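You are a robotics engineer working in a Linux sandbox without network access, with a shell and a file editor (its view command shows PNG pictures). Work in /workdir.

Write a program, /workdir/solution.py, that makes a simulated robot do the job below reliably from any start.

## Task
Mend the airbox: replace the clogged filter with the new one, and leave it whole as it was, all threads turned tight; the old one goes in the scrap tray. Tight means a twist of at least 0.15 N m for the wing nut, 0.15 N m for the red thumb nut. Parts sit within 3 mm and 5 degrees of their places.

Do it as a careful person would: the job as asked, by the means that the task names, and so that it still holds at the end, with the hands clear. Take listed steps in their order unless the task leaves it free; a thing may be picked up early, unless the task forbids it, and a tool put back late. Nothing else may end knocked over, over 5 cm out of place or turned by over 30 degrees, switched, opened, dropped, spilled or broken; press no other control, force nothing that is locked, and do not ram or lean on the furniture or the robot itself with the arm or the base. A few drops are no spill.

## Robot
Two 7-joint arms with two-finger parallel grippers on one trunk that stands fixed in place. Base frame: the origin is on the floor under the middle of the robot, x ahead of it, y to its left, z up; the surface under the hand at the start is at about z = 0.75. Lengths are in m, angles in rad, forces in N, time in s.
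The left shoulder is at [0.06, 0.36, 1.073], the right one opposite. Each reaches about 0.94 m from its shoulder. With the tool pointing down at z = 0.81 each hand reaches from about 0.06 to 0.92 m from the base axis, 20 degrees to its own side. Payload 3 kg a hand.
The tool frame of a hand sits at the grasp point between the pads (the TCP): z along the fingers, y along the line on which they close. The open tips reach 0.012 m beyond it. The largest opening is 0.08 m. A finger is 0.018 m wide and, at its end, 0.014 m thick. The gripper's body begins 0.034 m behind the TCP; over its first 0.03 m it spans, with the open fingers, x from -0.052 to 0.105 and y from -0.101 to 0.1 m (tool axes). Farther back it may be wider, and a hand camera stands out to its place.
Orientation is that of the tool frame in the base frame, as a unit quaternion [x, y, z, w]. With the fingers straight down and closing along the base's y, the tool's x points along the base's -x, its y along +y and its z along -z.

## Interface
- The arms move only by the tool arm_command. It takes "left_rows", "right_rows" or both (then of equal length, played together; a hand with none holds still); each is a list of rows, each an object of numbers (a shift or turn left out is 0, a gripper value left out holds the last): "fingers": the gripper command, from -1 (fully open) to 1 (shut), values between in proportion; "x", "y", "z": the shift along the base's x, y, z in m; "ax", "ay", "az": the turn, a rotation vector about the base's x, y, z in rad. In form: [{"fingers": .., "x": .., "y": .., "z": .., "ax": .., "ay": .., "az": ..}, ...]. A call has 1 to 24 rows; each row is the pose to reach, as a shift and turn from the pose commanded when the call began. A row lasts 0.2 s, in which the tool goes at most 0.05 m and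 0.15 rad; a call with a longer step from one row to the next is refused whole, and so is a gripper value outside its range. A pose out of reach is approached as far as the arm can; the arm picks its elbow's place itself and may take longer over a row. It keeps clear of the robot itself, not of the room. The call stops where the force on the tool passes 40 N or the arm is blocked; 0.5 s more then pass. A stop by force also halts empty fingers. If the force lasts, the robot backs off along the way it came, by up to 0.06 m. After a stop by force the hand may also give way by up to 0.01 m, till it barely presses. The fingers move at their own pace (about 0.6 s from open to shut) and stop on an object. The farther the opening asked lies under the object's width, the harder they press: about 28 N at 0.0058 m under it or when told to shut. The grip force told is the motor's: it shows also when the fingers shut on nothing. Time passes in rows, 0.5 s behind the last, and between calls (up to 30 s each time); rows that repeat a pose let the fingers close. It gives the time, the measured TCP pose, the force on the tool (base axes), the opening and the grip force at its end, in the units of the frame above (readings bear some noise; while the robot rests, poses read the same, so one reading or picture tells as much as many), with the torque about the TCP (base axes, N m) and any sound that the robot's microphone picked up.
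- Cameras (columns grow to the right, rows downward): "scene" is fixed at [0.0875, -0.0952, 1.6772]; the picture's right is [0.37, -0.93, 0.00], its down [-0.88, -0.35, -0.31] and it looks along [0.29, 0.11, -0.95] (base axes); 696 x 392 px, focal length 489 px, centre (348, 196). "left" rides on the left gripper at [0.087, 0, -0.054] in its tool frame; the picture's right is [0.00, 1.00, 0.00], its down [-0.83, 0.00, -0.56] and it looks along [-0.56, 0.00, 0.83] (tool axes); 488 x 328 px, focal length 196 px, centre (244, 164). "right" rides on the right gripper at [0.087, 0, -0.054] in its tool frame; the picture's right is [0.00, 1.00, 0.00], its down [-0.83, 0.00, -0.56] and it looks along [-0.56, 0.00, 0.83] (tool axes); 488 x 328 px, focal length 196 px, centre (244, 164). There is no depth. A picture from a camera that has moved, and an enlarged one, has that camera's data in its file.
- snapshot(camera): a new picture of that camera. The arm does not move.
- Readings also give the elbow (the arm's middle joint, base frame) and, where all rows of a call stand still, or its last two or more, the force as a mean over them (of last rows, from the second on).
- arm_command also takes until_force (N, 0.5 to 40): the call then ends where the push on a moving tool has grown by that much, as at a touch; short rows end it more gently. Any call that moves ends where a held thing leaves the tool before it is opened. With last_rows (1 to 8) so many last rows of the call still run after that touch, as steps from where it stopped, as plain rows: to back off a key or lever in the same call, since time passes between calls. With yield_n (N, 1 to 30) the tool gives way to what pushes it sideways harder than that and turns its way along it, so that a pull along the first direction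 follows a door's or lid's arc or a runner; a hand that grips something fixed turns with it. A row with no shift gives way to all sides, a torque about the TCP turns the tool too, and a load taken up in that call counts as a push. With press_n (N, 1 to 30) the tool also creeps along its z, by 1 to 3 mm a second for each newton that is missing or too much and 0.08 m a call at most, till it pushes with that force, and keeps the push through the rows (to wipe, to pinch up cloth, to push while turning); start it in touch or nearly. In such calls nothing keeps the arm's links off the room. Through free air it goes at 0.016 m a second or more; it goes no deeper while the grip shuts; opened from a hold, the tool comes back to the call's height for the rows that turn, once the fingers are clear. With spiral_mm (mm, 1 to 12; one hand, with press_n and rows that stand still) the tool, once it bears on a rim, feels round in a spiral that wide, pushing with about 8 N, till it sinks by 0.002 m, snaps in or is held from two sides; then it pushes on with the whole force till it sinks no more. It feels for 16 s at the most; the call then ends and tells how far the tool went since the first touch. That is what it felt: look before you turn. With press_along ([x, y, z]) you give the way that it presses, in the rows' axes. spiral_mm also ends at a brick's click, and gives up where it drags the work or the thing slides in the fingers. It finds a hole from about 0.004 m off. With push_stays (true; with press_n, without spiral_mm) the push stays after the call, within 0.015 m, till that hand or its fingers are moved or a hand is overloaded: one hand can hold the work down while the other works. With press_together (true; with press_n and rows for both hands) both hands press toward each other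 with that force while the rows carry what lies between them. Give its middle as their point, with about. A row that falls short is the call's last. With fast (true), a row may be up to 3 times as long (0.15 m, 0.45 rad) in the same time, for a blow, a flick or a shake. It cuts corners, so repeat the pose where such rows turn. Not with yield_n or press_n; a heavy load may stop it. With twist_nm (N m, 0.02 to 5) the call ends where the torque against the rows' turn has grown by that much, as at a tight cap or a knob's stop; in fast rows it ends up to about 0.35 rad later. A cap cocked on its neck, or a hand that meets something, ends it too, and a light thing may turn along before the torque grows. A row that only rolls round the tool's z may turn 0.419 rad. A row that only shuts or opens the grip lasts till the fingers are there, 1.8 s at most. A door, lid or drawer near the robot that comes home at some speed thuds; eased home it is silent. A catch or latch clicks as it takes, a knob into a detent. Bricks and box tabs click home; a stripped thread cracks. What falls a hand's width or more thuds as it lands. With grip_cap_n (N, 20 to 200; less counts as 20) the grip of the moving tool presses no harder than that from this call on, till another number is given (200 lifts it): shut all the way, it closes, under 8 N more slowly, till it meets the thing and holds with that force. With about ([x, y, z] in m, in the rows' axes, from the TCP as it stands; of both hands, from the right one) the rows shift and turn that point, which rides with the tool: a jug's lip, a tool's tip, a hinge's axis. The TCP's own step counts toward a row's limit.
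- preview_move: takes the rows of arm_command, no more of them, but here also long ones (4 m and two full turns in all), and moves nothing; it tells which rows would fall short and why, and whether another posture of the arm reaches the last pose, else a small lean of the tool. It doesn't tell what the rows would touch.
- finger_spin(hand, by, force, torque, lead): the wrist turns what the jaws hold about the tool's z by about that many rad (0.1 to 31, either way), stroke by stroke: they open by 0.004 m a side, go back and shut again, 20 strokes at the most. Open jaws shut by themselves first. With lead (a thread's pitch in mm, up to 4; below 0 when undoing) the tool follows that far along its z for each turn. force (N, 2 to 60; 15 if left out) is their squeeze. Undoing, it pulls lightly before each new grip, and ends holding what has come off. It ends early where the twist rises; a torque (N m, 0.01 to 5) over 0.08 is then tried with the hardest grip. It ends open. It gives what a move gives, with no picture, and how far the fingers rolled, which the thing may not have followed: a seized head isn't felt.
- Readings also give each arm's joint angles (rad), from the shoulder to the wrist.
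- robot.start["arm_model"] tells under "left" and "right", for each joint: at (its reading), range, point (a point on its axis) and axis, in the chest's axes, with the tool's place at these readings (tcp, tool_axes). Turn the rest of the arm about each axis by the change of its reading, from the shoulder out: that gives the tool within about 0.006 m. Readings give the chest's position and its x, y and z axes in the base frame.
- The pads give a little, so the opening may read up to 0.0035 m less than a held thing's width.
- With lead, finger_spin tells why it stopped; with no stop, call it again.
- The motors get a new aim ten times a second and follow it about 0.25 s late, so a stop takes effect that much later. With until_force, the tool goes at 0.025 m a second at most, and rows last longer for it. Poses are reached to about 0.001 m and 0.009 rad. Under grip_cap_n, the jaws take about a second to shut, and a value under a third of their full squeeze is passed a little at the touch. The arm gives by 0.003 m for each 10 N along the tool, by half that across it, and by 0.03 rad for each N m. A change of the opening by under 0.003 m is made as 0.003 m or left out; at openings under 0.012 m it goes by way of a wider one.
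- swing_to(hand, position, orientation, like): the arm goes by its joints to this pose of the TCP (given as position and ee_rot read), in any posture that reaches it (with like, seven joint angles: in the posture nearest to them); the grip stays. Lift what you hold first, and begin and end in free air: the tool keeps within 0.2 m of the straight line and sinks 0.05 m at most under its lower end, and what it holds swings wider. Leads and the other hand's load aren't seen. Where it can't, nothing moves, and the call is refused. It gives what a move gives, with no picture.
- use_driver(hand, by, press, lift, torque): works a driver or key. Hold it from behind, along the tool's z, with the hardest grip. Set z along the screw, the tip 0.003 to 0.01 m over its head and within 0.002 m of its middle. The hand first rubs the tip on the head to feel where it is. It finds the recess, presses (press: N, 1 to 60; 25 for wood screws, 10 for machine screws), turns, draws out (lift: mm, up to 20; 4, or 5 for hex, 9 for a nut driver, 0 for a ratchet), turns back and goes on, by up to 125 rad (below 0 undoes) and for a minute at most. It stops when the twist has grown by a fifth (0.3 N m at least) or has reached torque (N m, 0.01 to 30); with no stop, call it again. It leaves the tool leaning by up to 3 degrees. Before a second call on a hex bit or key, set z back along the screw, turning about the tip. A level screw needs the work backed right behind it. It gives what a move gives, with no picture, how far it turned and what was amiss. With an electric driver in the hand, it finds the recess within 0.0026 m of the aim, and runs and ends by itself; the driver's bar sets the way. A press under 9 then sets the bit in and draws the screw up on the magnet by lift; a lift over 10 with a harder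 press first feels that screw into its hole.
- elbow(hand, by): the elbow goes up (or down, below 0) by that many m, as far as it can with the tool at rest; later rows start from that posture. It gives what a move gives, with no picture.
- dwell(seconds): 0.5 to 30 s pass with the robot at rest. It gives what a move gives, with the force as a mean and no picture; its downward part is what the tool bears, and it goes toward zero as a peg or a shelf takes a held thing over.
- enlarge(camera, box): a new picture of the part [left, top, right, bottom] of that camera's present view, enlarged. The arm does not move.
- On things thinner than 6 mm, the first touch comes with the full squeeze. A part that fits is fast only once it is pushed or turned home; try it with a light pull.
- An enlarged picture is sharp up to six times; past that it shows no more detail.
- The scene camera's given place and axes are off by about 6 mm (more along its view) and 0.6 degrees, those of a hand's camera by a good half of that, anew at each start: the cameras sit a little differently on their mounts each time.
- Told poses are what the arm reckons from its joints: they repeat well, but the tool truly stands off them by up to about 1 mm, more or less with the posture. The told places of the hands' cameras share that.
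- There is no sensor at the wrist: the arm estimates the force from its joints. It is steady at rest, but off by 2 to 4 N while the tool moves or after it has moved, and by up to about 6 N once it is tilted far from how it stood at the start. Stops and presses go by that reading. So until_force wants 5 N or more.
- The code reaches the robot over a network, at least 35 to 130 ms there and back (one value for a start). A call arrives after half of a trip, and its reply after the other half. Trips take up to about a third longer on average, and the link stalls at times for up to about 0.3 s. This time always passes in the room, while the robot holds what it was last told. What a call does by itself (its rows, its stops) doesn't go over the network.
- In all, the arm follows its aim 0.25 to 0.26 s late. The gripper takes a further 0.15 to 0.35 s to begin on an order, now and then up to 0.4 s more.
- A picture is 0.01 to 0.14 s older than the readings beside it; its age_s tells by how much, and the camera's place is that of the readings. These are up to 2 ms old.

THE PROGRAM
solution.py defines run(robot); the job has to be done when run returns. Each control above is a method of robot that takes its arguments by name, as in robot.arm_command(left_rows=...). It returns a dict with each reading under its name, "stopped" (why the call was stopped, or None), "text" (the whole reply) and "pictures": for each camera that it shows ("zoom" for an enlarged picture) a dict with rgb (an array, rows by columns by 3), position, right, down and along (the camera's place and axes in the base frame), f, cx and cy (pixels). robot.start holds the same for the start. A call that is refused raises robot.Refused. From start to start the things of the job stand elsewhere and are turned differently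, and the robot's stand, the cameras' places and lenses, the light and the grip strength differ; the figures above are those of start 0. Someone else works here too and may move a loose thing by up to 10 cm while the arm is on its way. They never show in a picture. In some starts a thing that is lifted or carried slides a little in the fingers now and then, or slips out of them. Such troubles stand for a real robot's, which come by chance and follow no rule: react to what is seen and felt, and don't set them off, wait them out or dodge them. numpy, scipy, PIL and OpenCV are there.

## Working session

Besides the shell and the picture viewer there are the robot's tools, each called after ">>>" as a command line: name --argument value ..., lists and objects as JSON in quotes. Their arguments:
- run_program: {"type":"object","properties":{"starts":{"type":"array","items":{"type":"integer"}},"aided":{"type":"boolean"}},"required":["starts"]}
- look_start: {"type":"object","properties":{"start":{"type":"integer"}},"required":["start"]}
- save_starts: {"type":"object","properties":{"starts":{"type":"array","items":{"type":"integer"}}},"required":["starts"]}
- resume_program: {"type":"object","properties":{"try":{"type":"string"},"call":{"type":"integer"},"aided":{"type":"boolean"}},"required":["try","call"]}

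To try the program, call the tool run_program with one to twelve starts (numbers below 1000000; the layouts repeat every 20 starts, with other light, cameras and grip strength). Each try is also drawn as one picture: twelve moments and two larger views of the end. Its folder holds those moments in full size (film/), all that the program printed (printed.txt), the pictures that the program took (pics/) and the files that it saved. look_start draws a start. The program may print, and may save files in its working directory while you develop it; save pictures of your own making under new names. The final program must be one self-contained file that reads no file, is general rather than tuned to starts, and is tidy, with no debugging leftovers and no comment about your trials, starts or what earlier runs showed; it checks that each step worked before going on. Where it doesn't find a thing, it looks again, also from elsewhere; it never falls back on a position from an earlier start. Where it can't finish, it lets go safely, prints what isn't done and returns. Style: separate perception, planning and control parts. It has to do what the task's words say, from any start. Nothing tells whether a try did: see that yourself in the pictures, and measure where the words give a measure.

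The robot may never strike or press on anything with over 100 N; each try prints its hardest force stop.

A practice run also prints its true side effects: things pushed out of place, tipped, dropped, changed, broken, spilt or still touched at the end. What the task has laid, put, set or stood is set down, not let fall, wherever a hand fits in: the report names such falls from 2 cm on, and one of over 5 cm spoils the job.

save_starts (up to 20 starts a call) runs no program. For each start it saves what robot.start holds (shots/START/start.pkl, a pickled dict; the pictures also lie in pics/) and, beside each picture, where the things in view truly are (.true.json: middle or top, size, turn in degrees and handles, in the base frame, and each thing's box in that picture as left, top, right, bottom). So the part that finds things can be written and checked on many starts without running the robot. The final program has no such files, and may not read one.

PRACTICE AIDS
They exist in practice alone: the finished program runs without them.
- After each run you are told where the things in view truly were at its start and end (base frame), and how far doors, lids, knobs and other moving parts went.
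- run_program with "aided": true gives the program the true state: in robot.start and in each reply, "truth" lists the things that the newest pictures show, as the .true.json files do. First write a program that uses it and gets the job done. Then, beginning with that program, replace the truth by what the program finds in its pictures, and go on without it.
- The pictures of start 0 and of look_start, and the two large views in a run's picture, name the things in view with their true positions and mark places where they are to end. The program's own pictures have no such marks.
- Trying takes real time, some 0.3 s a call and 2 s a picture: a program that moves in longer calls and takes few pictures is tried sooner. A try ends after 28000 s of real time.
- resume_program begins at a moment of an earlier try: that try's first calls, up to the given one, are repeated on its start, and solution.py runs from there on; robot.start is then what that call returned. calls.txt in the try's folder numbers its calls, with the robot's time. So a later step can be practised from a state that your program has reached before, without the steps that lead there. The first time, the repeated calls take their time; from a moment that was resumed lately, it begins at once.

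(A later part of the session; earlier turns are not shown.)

View /tmp/a.png

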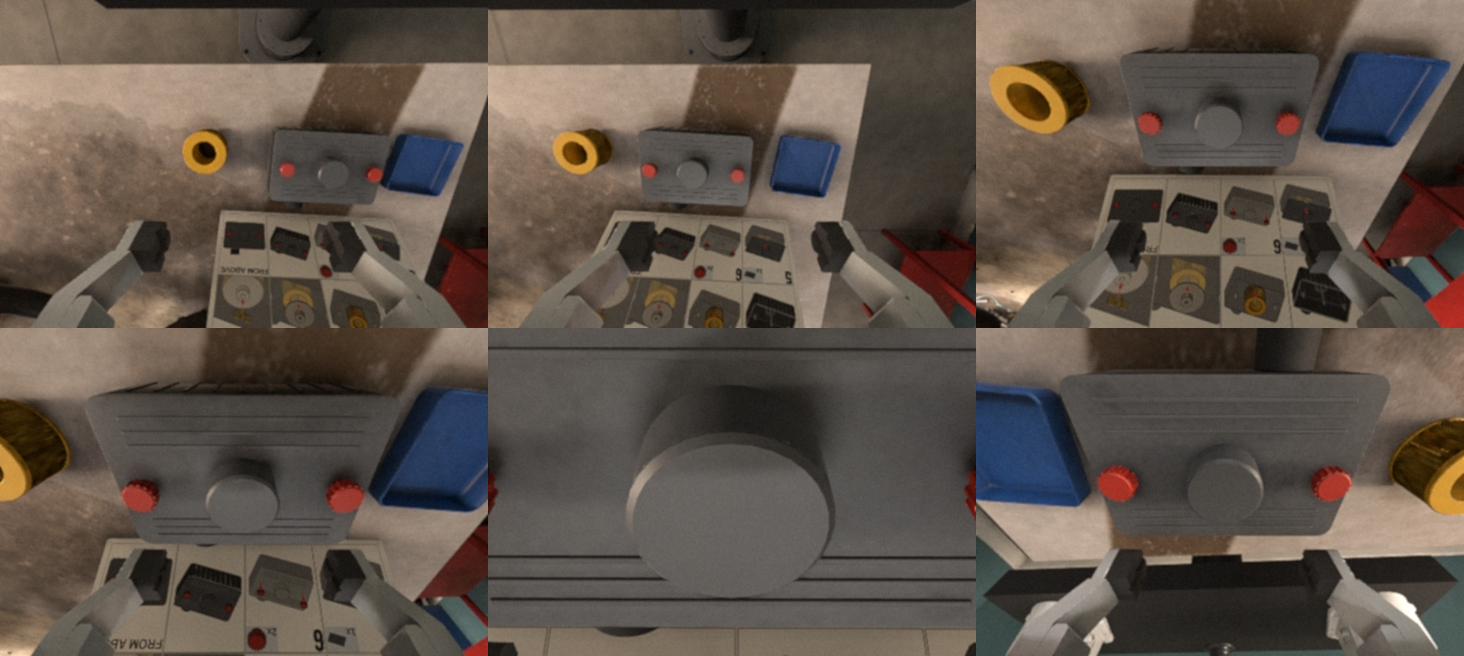

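```bash
cd /workdir; wc -l src/*.py dev/*.py dev/build.sh; cat dev/build.sh; cat dev/spy.py; cat dev/drop.py
```

```text
    77 src/1_geometry.py
   231 src/2_models.py
   417 src/3_perception.py
   467 src/4_planning.py
   239 src/5_control.py
   692 src/6_job.py
    38 dev/bundle.py
    23 dev/drop.py
    24 dev/e.py
     9 dev/ed.py
    14 dev/io_.py
    55 dev/lib.py
     5 dev/models0.py
    14 dev/mont.py
    20 dev/ortho.py
     2 dev/percept.py
    26 dev/rec.py
    14 dev/sc.py
    13 dev/show.py
    93 dev/spy.py
     7 dev/st.py
    28 dev/sum.py
    25 dev/t1.py
     7 dev/t10.py
    17 dev/t11.py
    21 dev/t12.py
    33 dev/t13.py
    12 dev/t14.py
    10 dev/t15.py
    11 dev/t16.py
    15 dev/t17.py
    10 dev/t18.py
    28 dev/t19.py
    18 dev/t2.py
    20 dev/t20.py
    20 dev/t21.py
    18 dev/t22.py
    22 dev/t23.py
    23 dev/t24.py
    21 dev/t25.py
    17 dev/t26.py
    15 dev/t27.py
    22 dev/t3.py
    25 dev/t4.py
    20 dev/t5.py
    21 dev/t6.py
    13 dev/t7.py
     8 dev/t8.py
    45 dev/t9.py
     8 dev/tw.py
    15 dev/viz.py
    17 dev/x1.py
    13 dev/x2.py
     8 dev/x3.py
     1 dev/build.sh
  3087 total
cd /workdir; cat src/[1-9]_*.py dev/spy.py $1 > solution.py; python3 -c "import solution"


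# ---- dev only ----
import pickle, traceback, time
np.set_printoptions(precision=2, suppress=True, linewidth=200)
class Spy:
    def __init__(s, robot):
        s.r = robot; s.start = robot.start; s.Refused = robot.Refused; s.n = 0; s.truth = robot.start.get('truth') or []; s.f = open('log.txt', 'w'); s.t = 0; s.T = {}
    def log(s, *a): print(*a, file=s.f, flush=True)
    def __getattr__(s, name):
        def call(**kw):
            s.n += 1
            r = getattr(s.r, name)(**kw)
            for p in (r.get('pictures') or {}).values(): p['tag'] = s.n
            if 'truth' in r and name == 'snapshot':
                s.truth = r['truth']; stale(s)
                for t in s.truth:
                    if 'centre' in t and any(k in t['name'] for k in ('tray', 'leaflet', 'filter housing')):
                        o = s.T.get(t['name'])
                        if o and np.abs(np.subtract(o['centre'], t['centre'])).max() > 0.008: s.log('   MOVED', s.n, t['name'], o['centre'], o['yaw'], t['centre'], t['yaw'])
                        s.T[t['name']] = t
            if 'right_position' in r and 'left_rows' not in kw:
                s.t = r['t']; o = {k: v for k, v in kw.items() if not k.endswith('rows')}
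                g = lambda k: r['right_' + k]
                s.log(f"  c{s.n} t{r['t']:.0f} n{len(kw.get('right_rows', []))} {o or ''} p{g('position')} y{Pose(R=Rotation.from_quat(g('ee_rot')).as_matrix()).yaw:.2f} F{g('contact_force')} Mz{g('moment')[2]} w{g('grip_width')} g{g('grip_force')} q{g('joint angles')[1]:.1f},{g('joint angles')[2]:.1f}", short(r['stopped']), r.get('heard') or '')
            return r
        return call
STALE = set(); LOST = [None]
def stale(s):
    w = JOB.world
    for th in w.parts + [w.tray, w.housing]:
        if th.pose is None: continue
        t = truth_of(th, th.pose.p)
        if t and ('thumb' not in th.name or sum('thumb' in x['name'] for x in s.truth) == 2):
            d = np.linalg.norm(np.array(t['centre'][:2]) - th.pose.p[:2]); key = (th.name, round(t['centre'][0], 2), round(t['centre'][1], 2))
            if d > 0.022 and not (th.pose.p[2] == BENCH and th is LOST[0]) and key not in STALE: STALE.add(key); s.log(f'STALE c{s.n}', th.name, th.pose.p[:2], '->', t['centre'], t['yaw'], t['tilt'])
STATES = {}
def checkpoint(k):
    w = JOB.world; pk = lambda p: p and (p.p.tolist(), p.R.tolist())
    STATES[k] = dict(n=SPY.n, t=SPY.t, things={t.name: pk(t.pose) for t in w.parts + [w.housing, w.tray, w.leaflet]}, corner=pk(w.corner), inside=[p.name for p in w.inside],
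                     error=pk(JOB.camera.error), aim=pk(JOB.arm.aim), aim_yaw=float(JOB.arm.aim_yaw))
    pickle.dump(STATES, open('states.pkl', 'wb'))
def restore(st):
    w = JOB.world; T = {t.name: t for t in w.parts + [w.housing, w.tray, w.leaflet]}; un = lambda p: p and Pose(*p)
    for n, p in st['things'].items(): T[n].pose = un(p)
    w.corner, w.inside, JOB.camera.error, JOB.arm.aim, JOB.arm.aim_yaw = un(st['corner']), [T[n] for n in st['inside']], un(st['error']), un(st['aim']), st['aim_yaw']
def short(t):
    import re
    return 'STOP ' + re.sub(r'stopped in |\(right hand\)|the | on tool', '', t)[:60] if t else ''
SPY = None; REC = []
KEY = {'cover': 'cover', 'housing': 'filter housing', 'scrap tray': 'scrap tray'}
def truth_of(thing, near):
    key = KEY.get(thing.name, 'thumb' if 'thumb' in thing.name else thing.name)
    c = [t for t in SPY.truth if key in t['name'] and 'centre' in t]
    return min(c, key=lambda t: np.linalg.norm(np.array(t['centre'])[:2] - near[:2]), default=None)
def note(what, *a, peek=False):
    out = []; thing = None
    if what == 'STEP': checkpoint(a[0])
    if what == "SLIPPED": LOST[0] = a[0]
    if what == "grip": LOST[0] = None
    for x in a:
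        if isinstance(x, Thing): thing = x; out.append(x.name)
        elif isinstance(x, Pose) and thing is not None and x is a[1]:
            t = truth_of(thing, x.p); mid = x.apply((0.014 * (thing.name == "housing"), 0, (thing.model.height if thing.name != "housing" else .09) / 2))
            out.append(f"at{np.round(x.p, 4).tolist()} yaw{np.degrees(x.yaw):.1f}" + (f" err{(mid - t['centre']) * 1000} tyaw{t['yaw'] + 90} tilt{t['tilt']}" if t else ''))
        elif isinstance(x, Pose): out.append(f"p{x.p * 1000} r{np.degrees(turn_vector(x.R @ DOWN))}")
        elif isinstance(x, float): out.append(f"{x:.4f}")
        else: out.append(str(x))
    if peek and SPY.start.get('truth') is not None:
        SPY.snapshot(camera='right'); t = truth_of(thing, JOB.arm.pose.p); h = truth_of(JOB.world.housing, JOB.arm.pose.p)
        out.append(f"T{t and (t['centre'], t['yaw'], t['tilt'])} H{h and (h['centre'][:2], h['yaw'])}")
    SPY.log(f"{what} c{SPY.n}", *out)
_vi = View.__init__
def _view_init(self, picture, *a, **k):
    _vi(self, picture, *a, **k)
    if 'tag' in picture:
        names = {id(t.model): t.name for t in JOB.world.parts + [JOB.world.housing, JOB.world.tray, JOB.world.leaflet]}
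        pk = lambda L: [(names.get(id(m), 'fingers'), p.p, p.R) for m, p in L]
        REC.append(dict(tag=picture['tag'], err=(JOB.camera.error.p, JOB.camera.error.R), opening=JOB.arm.opening, riders=pk(self.riders), others=pk(self.blockers[len(self.riders):]), truth=SPY.truth))
View.__init__ = _view_init
_ji = Job.__init__
def _job_init(self, robot):
    global JOB
    JOB = self; _ji(self, robot)
Job.__init__ = _job_init
_run = run
def run(robot):
    global SPY
    SPY = Spy(robot); t0 = time.process_time()
    try: _run(SPY)
    except Exception:
        SPY.log(traceback.format_exc()); print(traceback.format_exc()[-300:])
    pickle.dump(REC, open('views.pkl', 'wb')); print(f'cpu {time.process_time() - t0:.0f}')

# ---- dev only: open the fingers now and then while carrying
DROP = dict(p=0.27, most=4, n=0, armed=False, rng=None)
_take = World.take
def _take2(self, part, hold):
    if DROP['rng'] is None: DROP['rng'] = np.random.default_rng(int(abs(self.housing.pose.p[0]) * 1e6))
    DROP['armed'] = DROP['n'] < DROP['most'] and DROP['rng'].random() < DROP['p'] * (0.4 if JOB.handler.in_doubt else 1); _take(self, part, hold)
World.take = _take2
_move = Arm.move
def _move2(self, goal, step=0.035, **o):
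    w = JOB.world; goal = np.array(goal, float)
    if w.held and DROP['armed'] and step == 0.03 and np.linalg.norm((goal - self.place)[:2]) > 0.08:
        for _ in range(20):
            at = self.place + DROP['rng'].uniform(0.1, 1) * (goal - self.place); loc = np.abs(w.housing.pose.local(at[:3]))
            if not (w.held is w.wing_nut and loc[0] < .085 and loc[1] < .12): break
        else: return _move(self, goal, step, **o)
        DROP['armed'] = False; DROP['n'] += 1; _move(self, at, step); part = w.held
        SPY.log('INJECT', part.name, at.round(3).tolist())
        d = (goal - at)[:3]; d = d / (np.linalg.norm(d) + 1e-9) * min(0.012, np.linalg.norm(d)); f = finger_command(0.011 if part.spread else self.opening + 0.004)
        self.command([dict(x=d[0] * k / 2, y=d[1] * k / 2, fingers=f) for k in (1, 2, 3)], self.aim.moved(1.5 * d * (1, 1, 0)), self.aim_yaw)
        self.grip(part.width + 0.009 if part.spread else 0.0); return False
    return _move(self, goal, step, **o)
Arm.move = _move2
```

```bash
cd /workdir; cat src/1_geometry.py src/2_models.py
```

```text
from contextlib import suppress
from functools import partial
from itertools import product

import cv2
import numpy as np
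from scipy.spatial import cKDTree
from scipy.spatial.transform import Rotation

# ----------------------------------------------------------------------------
# Geometry
# ----------------------------------------------------------------------------


def turn(vector):
    """Rotation matrix of a rotation vector."""
    return cv2.Rodrigues(np.asarray(vector, float))[0]


def turn_vector(matrix):
    return Rotation.from_matrix(matrix).as_rotvec()


def wrap(angle, period=2 * np.pi):
    return (angle + period / 2) % period - period / 2


class Pose:
    """A rigid frame: origin p, axes as the columns of R."""

    def __init__(self, p=(0, 0, 0), R=None):
        self.p = np.array(p, float)
        self.R = np.eye(3) if R is None else np.array(R, float)

    @staticmethod
    def level(x, y, z, yaw=0.0):
        return Pose((x, y, z), turn((0, 0, yaw)))

    def __mul__(self, other):
        return Pose(self.p + self.R @ other.p, self.R @ other.R)

    def inverse(self):
        return Pose(-self.R.T @ self.p, self.R.T)

    def apply(self, points):
        return np.asarray(points, float) @ self.R.T + self.p

    def local(self, points):
        return (np.asarray(points, float) - self.p) @ self.R

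    def moved(self, shift=(0, 0, 0), spin=(0, 0, 0)):
        """Shifted along, and turned in place about, the outer axes."""
        return Pose(self.p + shift, turn(spin) @ self.R)

    @property
    def yaw(self):
        """Heading of the y axis, 0 along the outer y."""
        return float(np.arctan2(-self.R[0, 1], self.R[1, 1]))

    @property
    def tilt(self):
        return float(np.arccos(np.clip(self.R[2, 2], -1, 1)))


DOWN = np.diag([-1.0, 1.0, -1.0])
UP = np.array([0.0, 0.0, 1.0])


def hand_pose(position, yaw, pitch=0.0):
    """Fingers down, rolled to the yaw and pitched about their closing line; a pitch over 0 raises the camera."""
    return Pose(position, turn((0, 0, yaw)) @ turn((0, pitch, 0)) @ DOWN)


def pitch_of(hand):
    return float(np.arctan2(hand.R[2, 0], -hand.R[2, 2]))


# ----------------------------------------------------------------------------
# Part models: solids, and the edges that they show in a picture
# ----------------------------------------------------------------------------


def ring(radius, z, centre=(0, 0), count=48):
    """Points and tangents of a level circle."""
    a = (np.arange(count) + 0.5) * 2 * np.pi / count
    points = np.c_[centre[0] + radius * np.cos(a), centre[1] + radius * np.sin(a), np.full(count, z)]
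    return points, np.c_[-np.sin(a), np.cos(a), np.zeros(count)]


def line(a, b, count=10):
    a, b = np.array(a, float), np.array(b, float)
    share = (np.arange(count) + 0.5) / count
    return a + share[:, None] * (b - a), np.tile((b - a) / np.linalg.norm(b - a), (count, 1))


def joined(edges):
    return np.vstack([e[0] for e in edges]), np.vstack([e[1] for e in edges])


def outline(half_x, half_y, corner, z, count=30):
    """Points and tangents of a level rectangle with round corners."""
    x, y = half_x - corner, half_y - corner
    edges = [line((s * half_x, -y, z), (s * half_x, y, z), count) for s in (-1, 1)]
    edges += [line((-x, s * half_y, z), (x, s * half_y, z), count) for s in (-1, 1)]
    points, tangents = ring(corner, z, count=16)
    points[:, :2] += np.sign(points[:, :2]) * (x, y)
    return joined(edges + [(points, tangents)])


def corner_distance(beyond):
    """Distance from a solid, given how far a point lies beyond each of its faces."""
    return np.linalg.norm(np.maximum(beyond, 0), axis=-1) + np.minimum(beyond.max(-1), 0)


class Cylinder:
    def __init__(self, radius, low, high, centre=(0, 0), bore=0.0, flanks=0):
        self.radius, self.low, self.high, self.bore = radius, low, high, bore
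        self.centre, self.flank_count = np.array(centre, float), flanks
        self.hull = np.vstack([ring(radius, z, centre, 16)[0] for z in (low, high)])

    def contains(self, q, grow):
        r = np.hypot(q[..., 0] - self.centre[0], q[..., 1] - self.centre[1])
        inside = (r < self.radius + grow) & (q[..., 2] > self.low - grow) & (q[..., 2] < self.high + grow)
        return inside & (r >= self.bore - grow) if self.bore else inside

    def distance(self, q):
        out = np.hypot(q[..., 0] - self.centre[0], q[..., 1] - self.centre[1]) - self.radius
        return corner_distance(np.stack([out, np.maximum(q[..., 2] - self.high, self.low - q[..., 2])], -1))

    def flanks(self, eye):
        """The two straight lines of the outline as seen from the eye."""
        d = eye[:2] - self.centre
        if not self.flank_count or np.hypot(*d) < 1.5 * self.radius:
            return []
        spread = np.arccos(self.radius / np.hypot(*d))
        feet = [self.centre + self.radius * np.array([np.cos(a), np.sin(a)])
                for a in np.arctan2(d[1], d[0]) + np.array([-spread, spread])]
        return [line((*f, self.low), (*f, self.high), self.flank_count) for f in feet]


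class Box:
    def __init__(self, low, high):
        self.low, self.high = np.minimum(low, high), np.maximum(low, high)
        self.hull = np.array(list(product(*zip(self.low, self.high))))

    def contains(self, q, grow):
        return ((q > self.low - grow) & (q < self.high + grow)).all(-1)

    def distance(self, q):
        return corner_distance(np.maximum(self.low - q, q - self.high))

    def flanks(self, eye):
        return []


class Model:
    """A thing in its own frame, with the origin in the middle of its underside.

    symmetry is the least turn that leaves it alike (None if it is round);
    tint names its colour, which shows at the paint points;
    rests are the ways in which it may lie after a fall: (tilt, roll about its own axis, headings to try);
    marks are fine lines that tell it from other things, and make up its detailed model.
    """

    def __init__(self, solids, edges, symmetry=None, tint=None, paint=None, rests=(), marks=()):
        self.solids, self.edges, self.rests = solids, joined(edges), rests
        self.detailed = Model(solids, [*edges, *marks], symmetry, tint, paint, rests) if marks else self
        self.symmetry, self.tint, self.paint = symmetry, tint, paint
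        self.hull = np.vstack([solid.hull for solid in solids] or [self.edges[0]])
        self.height = self.hull[:, 2].max()
        self.radius = np.hypot(self.hull[:, 0], self.hull[:, 1]).max()
        self.middle = self.height / 2 * UP

    def lowest(self, pose):
        return pose.apply(self.hull)[:, 2].min()

    def lying_at(self, point, rests):
        """Poses with the middle at the point, for each of the rests."""
        attitudes = [turn(2 * np.pi * k / count * UP) @ turn((0, tilt, 0)) @ turn(roll * UP)
                     for tilt, roll, count in rests for k in range(count)]
        return [Pose(point - axes @ self.middle, axes) for axes in attitudes]

    def hides(self, pose, points, eye, grow):
        """Which of the points this thing, at that pose, hides from the eye."""
        points, eye = pose.local(points), pose.local(eye)
        way = eye - points
        length = np.linalg.norm(way, axis=1, keepdims=True)
        steps = np.r_[np.arange(0.0008, 0.02, 0.0008), np.arange(0.02, 0.2, 0.0025)]
        q = points[:, None] + (way / length)[:, None] * np.minimum(steps, length)[..., None]
        hidden = np.zeros(len(points), bool)
        for solid in self.solids:
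            hidden |= solid.contains(q, grow).any(1)
        return hidden

    def near_sight(self, pose, point, radius, eye):
        """Could this thing, at that pose, hide any of the ball round the point?"""
        way = eye - point
        share = np.clip((pose.p - point) @ way / (way @ way), 0, 1)
        return np.linalg.norm(point + share * way - pose.p) < radius + np.linalg.norm(self.hull, axis=1).max()

    def facing_edges(self, pose, eye):
        """The edge points and tangents (own frame) that the thing does not hide itself."""
        flanks = [f for solid in self.solids for f in solid.flanks(pose.local(eye))]
        points, tangents = joined([self.edges] + flanks)
        keep = ~self.hides(pose, pose.apply(points), eye, -0.0003)
        return points[keep], tangents[keep]

    def seen_edges(self, pose, view):
        """Those of the facing edges that the view shows."""
        points, tangents = self.facing_edges(pose, view.pose.p)
        keep = view.shows(pose.apply(points))
        for other, where in view.blockers:
            if other.detailed is not self.detailed and keep.any() and other.near_sight(where, pose.p, self.radius + self.height, view.pose.p):
                keep[keep] = ~other.hides(where, pose.apply(points[keep]), view.pose.p, 0.0004)
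        return points[keep], tangents[keep]


def fingers_model(opening):
    """Both fingers in the tool frame, as blocks that step outward toward the hand."""
    blocks = [(0.0, 0.015, -0.007, 0.0125), (0.003, 0.021, -0.013, -0.002),
              (0.006, 0.027, -0.022, -0.008), (0.003, 0.029, -0.045, -0.02)]
    solids = [Box((-0.0095, side * (opening / 2 + inner), back), (0.0095, side * (opening / 2 + outer), front))
              for side in (-1, 1) for inner, outer, back, front in blocks]
    return Model(solids, [ring(0.001, 0)])


BENCH = 0.75
RIM = 0.07
STUD_Y = 0.08
SIDE_STUD_TOP = 0.086
MIDDLE_STUD_TOP = 0.09


def walls(half_x, half_y, thickness, height):
    return [Box((s * half_x, -half_y + 0.01, 0), (s * (half_x - thickness), half_y - 0.01, height)) for s in (-1, 1)] + \
           [Box((-half_x + 0.01, s * half_y, 0), (half_x - 0.01, s * (half_y - thickness), height)) for s in (-1, 1)]


def cover_model():
    solids = [Box((-0.067, -0.102, 0), (0.067, 0.102, 0.004)), Cylinder(0.027, 0.004, 0.03, flanks=8),
              Cylinder(0.025, 0.004, 0.032)]
    edges = [outline(0.07, 0.1048, 0.013, 0.004), ring(0.027, 0.004), ring(0.027, 0.03), ring(0.025, 0.032)]
    rests = [(0, 0, 72)] + [(tilt, roll, 48) for tilt in (0.2, 0.45) for roll in (0, np.pi / 2)]
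    marks = [line((s * x, -0.083, 0.0045), (s * x, 0.083, 0.0045), 20) for s in (-1, 1) for x in (0.036, 0.046, 0.056)]
    marks += [ring(0.0037, 0.004, (0, y), 12) for y in (-STUD_Y, STUD_Y)]
    return Model(solids, edges, symmetry=np.pi, rests=rests, marks=marks)


def housing_model():
    solids, edges = walls(0.07, 0.105, 0.004, RIM), [outline(0.07, 0.105, 0.013, RIM, 16), outline(0.066, 0.101, 0.009, RIM, 16)]
    for centre in ((0, -STUD_Y), (0, STUD_Y)):
        solids += [Cylinder(0.003, 0.068, SIDE_STUD_TOP - 0.001, centre, flanks=12), Cylinder(0.0075, 0.004, 0.067, centre)]
        edges += [ring(0.002, SIDE_STUD_TOP, centre, 16), ring(0.0065, 0.068, centre, 20), ring(0.0075, 0.067, centre, 20)]
    return Model(solids, edges, symmetry=np.pi)


def stud_model():
    """The free end of a stud, with the origin on its tip."""
    return Model([Cylinder(0.003, -0.011, -0.001, flanks=14)], [ring(0.002, 0, count=24)])


def thumb_nut_model():
    solids = [Cylinder(0.012, 0.006, 0.017, flanks=8), Cylinder(0.011, 0.006, 0.018), Cylinder(0.008, 0, 0.006, flanks=5)]
    edges = [ring(0.011, 0.018), ring(0.012, 0.017), ring(0.012, 0.006), ring(0.008, 0, count=32)]
    paint = np.vstack([ring(0.01, z, count=10)[0] for z in (0.008, 0.017)])
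    rests = [(0, 0, 1), (np.pi / 2, 0, 24), (1.08, 0, 24), (np.pi, 0, 1)]
    return Model(solids, edges, tint="red", paint=paint, rests=rests)


def wing_nut_model():
    solids = [Cylinder(0.0065, 0.0003, 0.0075, bore=0.0032, flanks=5)]
    edges = [ring(0.0065, 0.0075, count=24), ring(0.0032, 0.007, count=16), ring(0.0065, 0.0003, count=24)]
    for side in (-1, 1):
        solids.append(Box((-0.00075, side * 0.0056, 0.0029), (0.00075, side * 0.0169, 0.016)))
        for x in (-0.00075, 0.00075):
            corners = [(x, side * y, z) for y, z in ((0.0056, 0.0029), (0.0169, 0.0029), (0.0169, 0.016), (0.0056, 0.016))]
            edges += [line(a, b, 8) for a, b in zip(corners, corners[1:] + corners[:1])]
    paint = np.array([(0, side * y, z) for side in (-1, 1) for y in (0.008, 0.014) for z in (0.006, 0.012)])
    rests = [(0, 0, 24), (2.16, 0, 24)] + [(np.pi / 2, roll, 24) for roll in (-0.38, 0, 0.38)]
    return Model(solids, edges, symmetry=np.pi, tint="brass", paint=paint, rests=rests)


def plate_model():
    solids = [Cylinder(0.0402, 0, 0.0026), Cylinder(0.0131, 0.003, 0.0146, flanks=5), Cylinder(0.0126, 0.003, 0.015)]
    edges = [ring(0.0402, 0.0026, count=72), ring(0.0131, 0.0026, count=32), ring(0.0131, 0.0146, count=32),
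             ring(0.0126, 0.015, count=32), ring(0.004, 0.015, count=16)]
    return Model(solids, edges, rests=[(0, 0, 1), (0.2, 0, 8), (0.4, 0, 12), (0.6, 0, 16)])


def filter_model(tint=None):
    edges = [ring(0.0411, 0.058), ring(0.025, 0.058), ring(0.0411, 0.0545), ring(0.0411, 0)]
    return Model([Cylinder(0.0411, 0, 0.058, bore=0.025, flanks=8)], edges, tint=tint,
                 paint=ring(0.033, 0.058, count=16)[0], rests=[(0, 0, 1), (0.25, 0, 8), (np.pi / 2, 0, 36)])


def tray_model():
    paint = np.array([(x, y, 0.02) for x in np.linspace(-0.05, 0.05, 4) for y in np.linspace(-0.05, 0.05, 4)])
    return Model(walls(0.0625, 0.0625, 0.003, 0.03), [outline(0.0625, 0.0625, 0.008, 0.03, 16)],
                 symmetry=np.pi / 2, tint="blue", paint=paint)


def leaflet_model():
    foot, top, side = np.array([-0.094, 0, 0]), np.array([0.092, 0, 0.265]), np.array([0, 0.21, 0])
    edges = [line(foot - side, foot + side, 40)]
    edges += [line(foot + s * side, (foot + top) / 2 + s * side, 20) for s in (-1, 1)]
    return Model([], edges, symmetry=2 * np.pi)
```

```bash
cd /workdir; cat src/3_perception.py
```

```text
# ----------------------------------------------------------------------------
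# Perception
# ----------------------------------------------------------------------------


def ramp(values, low, high):
    return np.clip((values - low) / (high - low), 0, 1)


class View:
    """A picture with its camera, and the (model, pose) pairs that ride on the hand or stand about."""

    def __init__(self, picture, mount_error=None, riders=(), others=()):
        self.rgb = np.asarray(picture["rgb"])
        self.f, self.centre = picture["f"], np.array([picture["cx"], picture["cy"]]) - 0.5
        axes = np.array([picture["right"], picture["down"], picture["along"]], float).T
        self.told = Pose(picture["position"], Rotation.from_matrix(axes).as_matrix())
        self.pose = self.told * (mount_error or Pose())
        self.riders, self.blockers = list(riders), [*riders, *others]
        self.size = np.array(self.rgb.shape[1::-1])
        self.tone = cv2.GaussianBlur(np.log(self.rgb.astype(np.float32) + 30), (0, 0), 0.7)
        self._maps = {}

    def project(self, points):
        q = self.pose.local(points)
        return self.centre + self.f * q[..., :2] / np.maximum(q[..., 2:], 1e-3)

    def shows(self, points, border=3):
        pixels = self.project(points)
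        return ((pixels > border) & (pixels < self.size - 1 - border)).all(-1)

    def at_height(self, pixels, z):
        """Where the rays of these pixels meet the level z."""
        flat = (np.asarray(pixels, float) - self.centre) / self.f
        rays = np.concatenate([flat, np.ones_like(flat[..., :1])], -1) @ self.pose.R.T
        return self.pose.p + rays * (z - self.pose.p[2]) / np.minimum(rays[..., 2:], -1e-3)

    def scale(self, point):
        """Pixels to the metre at that point."""
        return self.f / max(self.pose.local(point)[2], 0.02)

    def normals(self, points, tangents):
        along = self.project(points + 1e-4 * tangents) - self.project(points)
        along /= np.linalg.norm(along, axis=-1, keepdims=True) + 1e-12
        return np.stack([-along[..., 1], along[..., 0]], -1)

    def sample(self, image, points):
        """The image's values where the points show; 0 outside the picture."""
        pixels = np.rint(self.project(points)).astype(int)
        u, v = pixels[..., 0], pixels[..., 1]
        inside = (u >= 0) & (u < self.size[0]) & (v >= 0) & (v < self.size[1])
        return image[v * inside, u * inside] * inside

    def beside(self, things):
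        """1 at the pixels that none of the (model, pose) pairs covers."""
        mask = np.ones(self.rgb.shape[:2], np.uint8)
        for model, pose in things:
            for solid in model.solids:
                pixels = np.clip(self.project(pose.apply(solid.hull)), -1e4, 1e4).astype(np.int32)
                cv2.fillConvexPoly(mask, cv2.convexHull(pixels), 0)
        return mask.astype(np.float32)

    def clear(self, but=None):
        """1 at the pixels that nothing on the hand covers."""
        riders = [(model, pose) for model, pose in self.riders if model is not but]
        key = ("clear", len(riders))
        if key not in self._maps:
            self._maps[key] = self.beside(riders)
        return self._maps[key]

    def tint(self, name):
        """Per pixel how much it has that colour (0 to 1)."""
        if name not in self._maps:
            r, g, b = np.log(cv2.GaussianBlur(self.rgb.astype(np.float32), (0, 0), 0.7) + 6).transpose(2, 0, 1)
            redness, yellowness = r - g, g - b
            self._maps[name] = {
                "red": ramp(redness - 0.4 * np.maximum(yellowness, 0), 0.22, 0.42),
                "yellow": ramp(yellowness - 0.5 * redness, 0.45, 0.7),
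                "brass": ramp(yellowness - redness, 0.18, 0.38),
                "blue": ramp(-redness - yellowness, 0.3, 0.6),
            }[name]
        return self._maps[name]

    def edge_field(self, blur):
        """Per pixel the doubled angle of the colour gradient, as a complex number: near 1 in size on clean edges."""
        blur = round(max(blur, 0.7) * 2) / 2
        if blur not in self._maps:
            tone = cv2.GaussianBlur(self.tone, (0, 0), max(0.5, 0.4 * blur))
            gx, gy = (cv2.Scharr(tone, cv2.CV_32F, *d) / 32 for d in ((1, 0), (0, 1)))
            power = (gx * gx + gy * gy).sum(2)
            floor = 6 * np.percentile(power, 40) + 1e-6
            real, imaginary, power = (cv2.GaussianBlur(image, (0, 0), blur) for image in
                                      ((gx * gx - gy * gy).sum(2), 2 * (gx * gy).sum(2), power))
            self._maps[blur] = ((real + 1j * imaginary) / (power + floor)).astype(np.complex64)
        return self._maps[blur]

    def agreement(self, points, tangents, blur=1.0, shifts=np.zeros((1, 3))):
        """For each shift and edge point how well the picture shows such an edge there (-1 to 1)."""
        n = self.normals(points, tangents)
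        field = self.sample(self.edge_field(blur), points + shifts[:, None])
        return (field * (n[:, 0] - 1j * n[:, 1]) ** 2).real

    def nearest_edges(self, pixels, normals, reach):
        """Along each normal, the offset of the likeliest edge (pixels) and a weight for it."""
        offsets = np.arange(-np.ceil(2 * reach) - 1, np.ceil(2 * reach) + 1.1, 0.5)
        side = np.stack([normals[:, 1], -normals[:, 0]], -1)
        profile = 0
        for k in (-1.5, 0, 1.5):
            at = (pixels + k * side)[:, None] + offsets[:, None] * normals[:, None]
            at = at.astype(np.float32)
            profile = profile + cv2.remap(self.tone, at[..., 0], at[..., 1], cv2.INTER_CUBIC,
                                          borderMode=cv2.BORDER_REPLICATE) / 3
        slope = np.linalg.norm(profile[:, 2:] - profile[:, :-2], axis=2)
        before, here, after = slope[:, :-2], slope[:, 1:-1], slope[:, 2:]
        offsets = offsets[2:-2]
        strength = here / (here + 0.06)
        merit = ((here >= before) & (here > after)) * strength * np.exp(-0.5 * (offsets / reach) ** 2)
        k, rows = merit.argmax(1), np.arange(len(pixels))
        a, b, c = before[rows, k], here[rows, k], after[rows, k]
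        fine = np.clip(0.25 * (a - c) / np.minimum(a - 2 * b + c, -1e-9), -0.25, 0.25)
        return offsets[k] + fine, strength[rows, k] ** 2 * (merit[rows, k] > 0)


ALL_WAYS = np.eye(6)
ON_A_LEVEL = ALL_WAYS[[0, 1, 5]]
ON_A_LEVEL_ROUND = ALL_WAYS[[0, 1]]


def solve_edges(place, count, reaches):
    """Fit parameters so that model edges lie on picture edges.

    place(x) gives a list of (view, points, tangents); reaches are the search widths in metres.
    """
    x = np.zeros(count)
    for reach in reaches:
        targets = []
        for view, points, tangents in place(x):
            pixels, normals = view.project(points), view.normals(points, tangents)
            width = max(reach * view.scale(points.mean(0)), 1.0)
            offsets, weights = view.nearest_edges(pixels, normals, width)
            targets.append((pixels + offsets[:, None] * normals, normals, weights, width))

        def misses(x):
            return np.concatenate([((view.project(points) - goal) * normals).sum(1) / width
                                   for (view, points, _), (goal, normals, _, width) in zip(place(x), targets)])

        weights = np.concatenate([t[2] for t in targets])
        miss = misses(x)
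        slopes = np.array([(misses(x + 1e-5 * e) - miss) / 1e-5 for e in np.eye(count)]).T
        step = np.zeros(count)
        for softness in (1.0, 0.6, 0.4, 0.4):
            w = weights / (1 + ((miss + slopes @ step) / softness) ** 2) ** 2
            normal = slopes.T @ (w[:, None] * slopes)
            step = -np.linalg.solve(normal + 1e-4 * np.diag(np.diag(normal)) + 30 * np.eye(count),
                                    slopes.T @ (w * miss))
        x = x + step
    return x


def likeness(model, pose, views, shifts=np.zeros((1, 3)), slack=0.0, most=400):
    """How well the views show the model at the pose moved by each shift: about 0 by chance, 1 at best."""
    edges = paint = shown = expected = 0
    for view in views:
        points, tangents = model.seen_edges(pose, view) if len(shifts) == 1 else model.facing_edges(pose, view.pose.p)
        every = len(points) // most + 1
        points, tangents = pose.apply(points[::every]), tangents[::every] @ pose.R.T
        mask = view.clear(model)
        clear = view.sample(mask, points + shifts[:, None]) if len(shifts) > 1 else np.ones((1, len(points)))
        marks = view.agreement(points, tangents, max(1.0, slack * view.scale(pose.p)), shifts)
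        edges, shown, expected = edges + (marks * clear).sum(1), shown + clear.sum(1), expected + len(points)
        if model.tint:
            spots = pose.apply(model.paint) + shifts[:, None]
            share = view.sample(view.tint(model.tint) * mask, spots).sum(1) / (view.sample(mask, spots).sum(1) + 0.5)
            paint = paint + share * clear.sum(1)
    count = np.maximum(shown, 0.5 * expected) + 5
    return (edges + paint) / (2 * count) if model.tint else edges / count


def spill(model, pose, view):
    """How much of the band round the model's outline has its colour too, where nothing else accounts for that."""
    corners = np.clip(view.project(pose.apply(model.hull)), -1e4, 1e4).astype(np.int32)
    outside = cv2.fillConvexPoly(np.ones(view.rgb.shape[:2], np.uint8), cv2.convexHull(corners), 0)
    distance = cv2.distanceTransform(outside, cv2.DIST_L2, 3) / view.scale(pose.p)
    band = (distance > 0.0015) & (distance < 0.005) & (view.beside([b for b in view.blockers if b[0].tint and b[0] is not model]) > 0)
    return float((view.tint(model.tint) * band).sum() / (band.sum() + 1))


def refine(model, pose, views, ways, reach=0.002):
    """Move the pose in the given ways (rows: shift, turn) onto the edges that the views show."""
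    for reaches in (reach * np.array([1, 1, 0.6, 0.6]), np.minimum(0.6 * reach, [0.0007, 0.0005, 0.0004, 0.0003, 0.0003])):
        seen = [(view, *model.seen_edges(pose, view)) for view in views]
        seen = [s for s in seen if len(s[1]) >= 8]
        if not seen:
            break

        def shifted(x, start=pose):
            return start.moved(*np.split(x @ ways, 2))

        def place(x):
            at = shifted(x)
            return [(view, at.apply(points), tangents @ at.R.T) for view, points, tangents in seen]

        pose = shifted(solve_edges(place, len(ways), reaches))
    return pose


def grid(span, step, first, second):
    """Shifts that fill a square in the plane of two axes."""
    ticks = np.arange(-span, span + step / 2, step)
    return (ticks[:, None, None] * np.asarray(first) + ticks[:, None] * np.asarray(second)).reshape(-1, 3)


def no_handicap(pose):
    return 0.0


def best_match(model, views, guesses, shifts, step, ways, keep, handicap=no_handicap):
    """Try every shift of every guess and refine the best few; a handicap of 1 rules a pose out. Gives the best pose and its score."""
    found = []
    for pose in guesses:
        scores = likeness(model, pose, views, shifts, 0.6 * step, most=90)
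        found += [(scores[k], pose.moved(shifts[k])) for k in np.argsort(-scores)[:8]]
    starts = []
    for _, pose in sorted(found, key=lambda f: -f[0]):
        if len(starts) < keep and all(np.abs(pose.apply(model.hull) - other.apply(model.hull)).max() > 2.5 * step
                                      for other in starts) and handicap(pose) < 1:
            starts.append(pose)
    found = []
    for start in starts:
        pose = refine(model, start, views, ways, step)
        spilt = np.mean([spill(model, pose, view) for view in views]) if model.tint else 0.0
        found.append((pose, float(likeness(model, pose, views)[0] - handicap(pose) - min(0.6 * spilt, 0.12))))
    return max(found, key=lambda f: f[1], default=(guesses[0], 0.0))


def tiled(views, guesses, span, step):
    """Guesses and shifts that cover the level square round each guess, in tiles over which the model looks alike."""
    distance = min(np.linalg.norm(view.pose.p - guesses[0].p) for view in views)
    tiles = int(np.ceil(span / (0.2 * distance)))
    middles = (2 * np.arange(tiles) + 1 - tiles) * span / tiles
    return [guess.moved((x, y, 0)) for x, y, guess in product(middles, middles, guesses)], grid(span / tiles, step, (1, 0, 0), (0, 1, 0))


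def search(model, views, guess, span, swing=np.pi, step=None, keep=4, handicap=no_handicap):
    """Find the model on the level of the guess, within span of it and turned by swing at most."""
    step = step or max(model.radius / 25, 2 / max(view.scale(guess.p) for view in views), span / 40)
    angles = [0.0]
    if model.symmetry:
        swing = min(swing, model.symmetry / 2)
        angles = np.linspace(-swing, swing, 2 * int(np.ceil(swing * model.radius / step / 1.5)) + 1)
    guesses, shifts = tiled(views, [guess.moved(spin=(0, 0, angle)) for angle in angles], span, step)
    return best_match(model, views, guesses, shifts, step, ON_A_LEVEL if model.symmetry else ON_A_LEVEL_ROUND, keep, handicap)


def search_lying(model, views, point, rests, span, heights, step, allowed):
    """Find the model in one of the rests, with its middle within span of the point and at one of the heights over it."""
    guesses, shifts = tiled(views, model.lying_at(point, rests), span, step)
    shifts = np.vstack([shifts + height * UP for height in heights])
    return best_match(model, views, guesses, shifts, step, ALL_WAYS, 12, lambda pose: float(not allowed(pose)))


def search_in_hand(model, views, tool, hold, rolls, span=0.006):
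    """Find how the model lies between the fingers, having slid or swung from the hold (its pose in the tool frame)."""
    x, y, z = tool.R.T
    still = np.zeros(3)
    ways = [np.r_[axis, still] for axis in (x, y, z)] + [np.r_[still, z]] * bool(model.symmetry)
    step = max(model.radius / 80, 0.0004, span / 20)

    def crosswise(pose):
        return 0.09 * min(abs(tool.local(pose.p)[0] - hold.p[0]) / span, 1)

    def match(pitches, ways):
        guesses = [tool * Pose(R=turn((0, pitch, 0))) * hold * Pose(R=turn((0, 0, roll))) for pitch in pitches for roll in rolls]
        return best_match(model, views, guesses, grid(span, step, x, z), step, np.array(ways), 5, crosswise)

    slid, swung = match([0], ways), match(np.linspace(-0.21, 0.21, 7), ways + [np.r_[still, y]])
    return swung if swung[1] > slid[1] + 0.04 else slid


def search_on_stud(model, views, seat, swing):
    """Find a nut anywhere on the length of its stud."""
    shifts = np.vstack([grid(0.003, 0.0006, (1, 0, 0), (0, 1, 0)) + (0, 0, z) for z in np.arange(-0.001, 0.009, 0.001)])
    angles = np.linspace(-swing, swing, 2 * int(swing / 0.07) + 1) if model.symmetry else [0]
    ways = ALL_WAYS[[0, 1, 2, 5] if model.symmetry else [0, 1, 2]]
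    return best_match(model, views, [seat.moved(spin=(0, 0, a)) for a in angles], shifts, 0.0006, ways, 5)


def blobs(view, tint, z, smallest, largest, known=()):
    """Places on the level z of the patches of that colour whose area (square metres) is within the bounds.

    Patches on the coloured ones among the known (model, pose) pairs do not count.
    """
    mask = np.ones(view.rgb.shape[:2], np.float32)
    for model, pose in sorted(known, key=lambda k: k[1].p[2]):
        mask[view.beside([(model, pose)]) == 0] = not model.tint
    mask = view.clear() * cv2.erode(mask, np.ones((5, 5)))
    count, _, stats, middles = cv2.connectedComponentsWithStats((view.tint(tint) * mask > 0.5).astype(np.uint8))
    places = [(view.at_height(middles[k], z), stats[k, cv2.CC_STAT_AREA]) for k in range(1, count)]
    places.sort(key=lambda p: -p[1])
    return [place for place, area in places if smallest < area / view.scale(place) ** 2 < largest]


def crossing(eyes, marks):
    """The point nearest to the lines from the eyes through the marks, and by how much the lines miss it."""
    ways = [(mark - eye) / np.linalg.norm(mark - eye) for eye, mark in zip(eyes, marks)]
    across = [np.eye(3) - np.outer(way, way) for way in ways]
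    point = np.linalg.pinv(sum(across)) @ sum(a @ eye for a, eye in zip(across, eyes))
    return point, max(np.linalg.norm(a @ (point - eye)) for a, eye in zip(across, eyes))


def find_coloured(model, views, z):
    """The best match of a coloured thing that stands on the level z, anywhere in the views."""
    area = np.pi * model.radius ** 2
    places = [p for view in views for p in blobs(view, model.tint, z + 0.8 * model.height, 0.15 * area, 3 * area)[:4]]
    found = [search(model, views, Pose((*p[:2], z)), 0.6 * model.radius, keep=1) for p in places if p[0] < 0.8]
    return max(found, key=lambda f: f[1], default=(None, 0.0))


def find_closed_box(cover, views):
    """The cover on the box, by its two red nuts. Gives its pose and likeness."""
    found = []
    for view in views:
        nuts = blobs(view, "red", BENCH + RIM + 0.018, 0.0002, 0.0012)[:8]
        for a, b in product(nuts, nuts):
            if abs(np.linalg.norm(a - b) - 2 * STUD_Y) < 0.015 and a[1] > b[1]:
                guess = Pose.level(*(a + b)[:2] / 2, BENCH + RIM, np.arctan2(b[0] - a[0], a[1] - b[1]))
                pose = refine(cover, guess, [view], ON_A_LEVEL, 0.005)
                found.append((pose, float(likeness(cover, pose, [view], slack=0.003)[0])))
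    return max(found, key=lambda f: f[1], default=(None, 0.0))


def find_bench_corner(views, box, tray):
    """The bench's front left corner, from the edges where its light top ends: before the box and left of the tray.

    Gives its pose and the weaker edge's contrast.
    """
    def contrast(points, inward):
        total = 0
        for view in views:
            tone = view.tone.mean(2)
            inner, outer = points + 0.005 * inward, points - 0.005 * inward
            shown = view.sample(view.clear(), inner) * view.sample(view.clear(), outer)
            total = total + (np.clip(view.sample(tone, inner) - view.sample(tone, outer), 0, 0.3) * shown).mean(1)
        return total / 0.3 / len(views)

    found = []
    for yaw in np.arange(-0.2, 0.201, 0.02):
        frame = Pose.level(box.p[0], box.p[1], BENCH, yaw)
        fronts = np.arange(-0.35, -0.06, 0.002)
        lefts = max(frame.local(tray.p)[1], 0.05) + np.arange(0.04, 0.35, 0.002)
        front = contrast(frame.apply([[(x, y, 0) for y in np.arange(-0.45, 0.25, 0.01)] for x in fronts]), frame.R[:, 0])
        x0 = fronts[front.argmax()]
        left = contrast(frame.apply([[(x0 + x, y, 0) for x in np.arange(0, 0.25, 0.01)] for y in lefts]), -frame.R[:, 1])
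        found.append((frame * Pose((x0, lefts[left.argmax()], 0)), front.max(), left.max()))
    pose, front, left = max(found, key=lambda f: 2 * f[1] + f[2])
    return pose, float(min(front, left))


def fit_mount(views, model, pose, error):
    """Fit the hand camera's error on its mount and the model's pose together."""
    for reaches in ([0.006, 0.005, 0.004, 0.003, 0.002], [0.0015, 0.001, 0.0007], [0.0005, 0.0004, 0.0003, 0.0003]):
        for view in views:
            view.pose = view.told * error
        chosen = [view for view in views if view.scale(pose.p) * reaches[0] < 15]
        seen = [(view, *model.seen_edges(pose, view)) for view in chosen]
        seen = [s for s in seen if len(s[1]) >= 8]
        if not seen:
            break

        def changed(x, error=error, pose=pose):
            return error.moved(x[:3], x[3:6]), pose.moved((x[6], x[7], 0), (0, 0, x[8]))

        def place(x):
            mount, at = changed(x)
            for view in views:
                view.pose = view.told * mount
            return [(view, at.apply(points), tangents @ at.R.T) for view, points, tangents in seen]

        x = solve_edges(place, 9, reaches)
        place(x)
        error, pose = changed(x)
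    return error, pose


def calibrate(ahead, reverse, others, model, pose):
    """Find the hand camera's true place on its mount from views of one thing.

    The reverse views are taken half a turn of the hand from those ahead, which doubles the sideways error.
    Gives the mount's error, the thing's pose and the least likeness among the views.
    """
    error, pose = fit_mount(ahead, model, pose, Pose())
    for view in reverse:
        view.pose = view.told * error
    shift = (search(model, reverse, pose, 0.024, 0.03, 0.001)[0].p - pose.p) / 2
    views = ahead + reverse + others
    error, pose = fit_mount(views, model, pose.moved(shift), error.moved(ahead[-1].told.R.T @ shift))
    return error, pose, min(float(likeness(model, pose, [view])[0]) for view in views)


class Camera:
    """A hand camera, with what has been learnt about its place on the mount."""

    def __init__(self, robot, name):
        self.robot, self.name, self.error = robot, name, Pose()

    def view(self, riders, others):
        return View(self.robot.snapshot(camera=self.name)["pictures"][self.name], self.error, riders, others)

    def close_up(self, view, point, radius):
        """An enlarged picture of the ball of that radius, while the hand still stands as for the view."""
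        half = view.size / view.size[1] * np.clip(radius * view.scale(point), view.size[1] / 12, view.size[1] / 2)
        middle = np.clip(view.project(point) + 0.5, half, view.size - half)
        box = np.rint(np.r_[middle - half, middle + half]).astype(int).tolist()
        picture = self.robot.enlarge(camera=self.name, box=box)["pictures"]["zoom"]
        return View(picture, self.error, view.riders, view.blockers[len(view.riders):])
```

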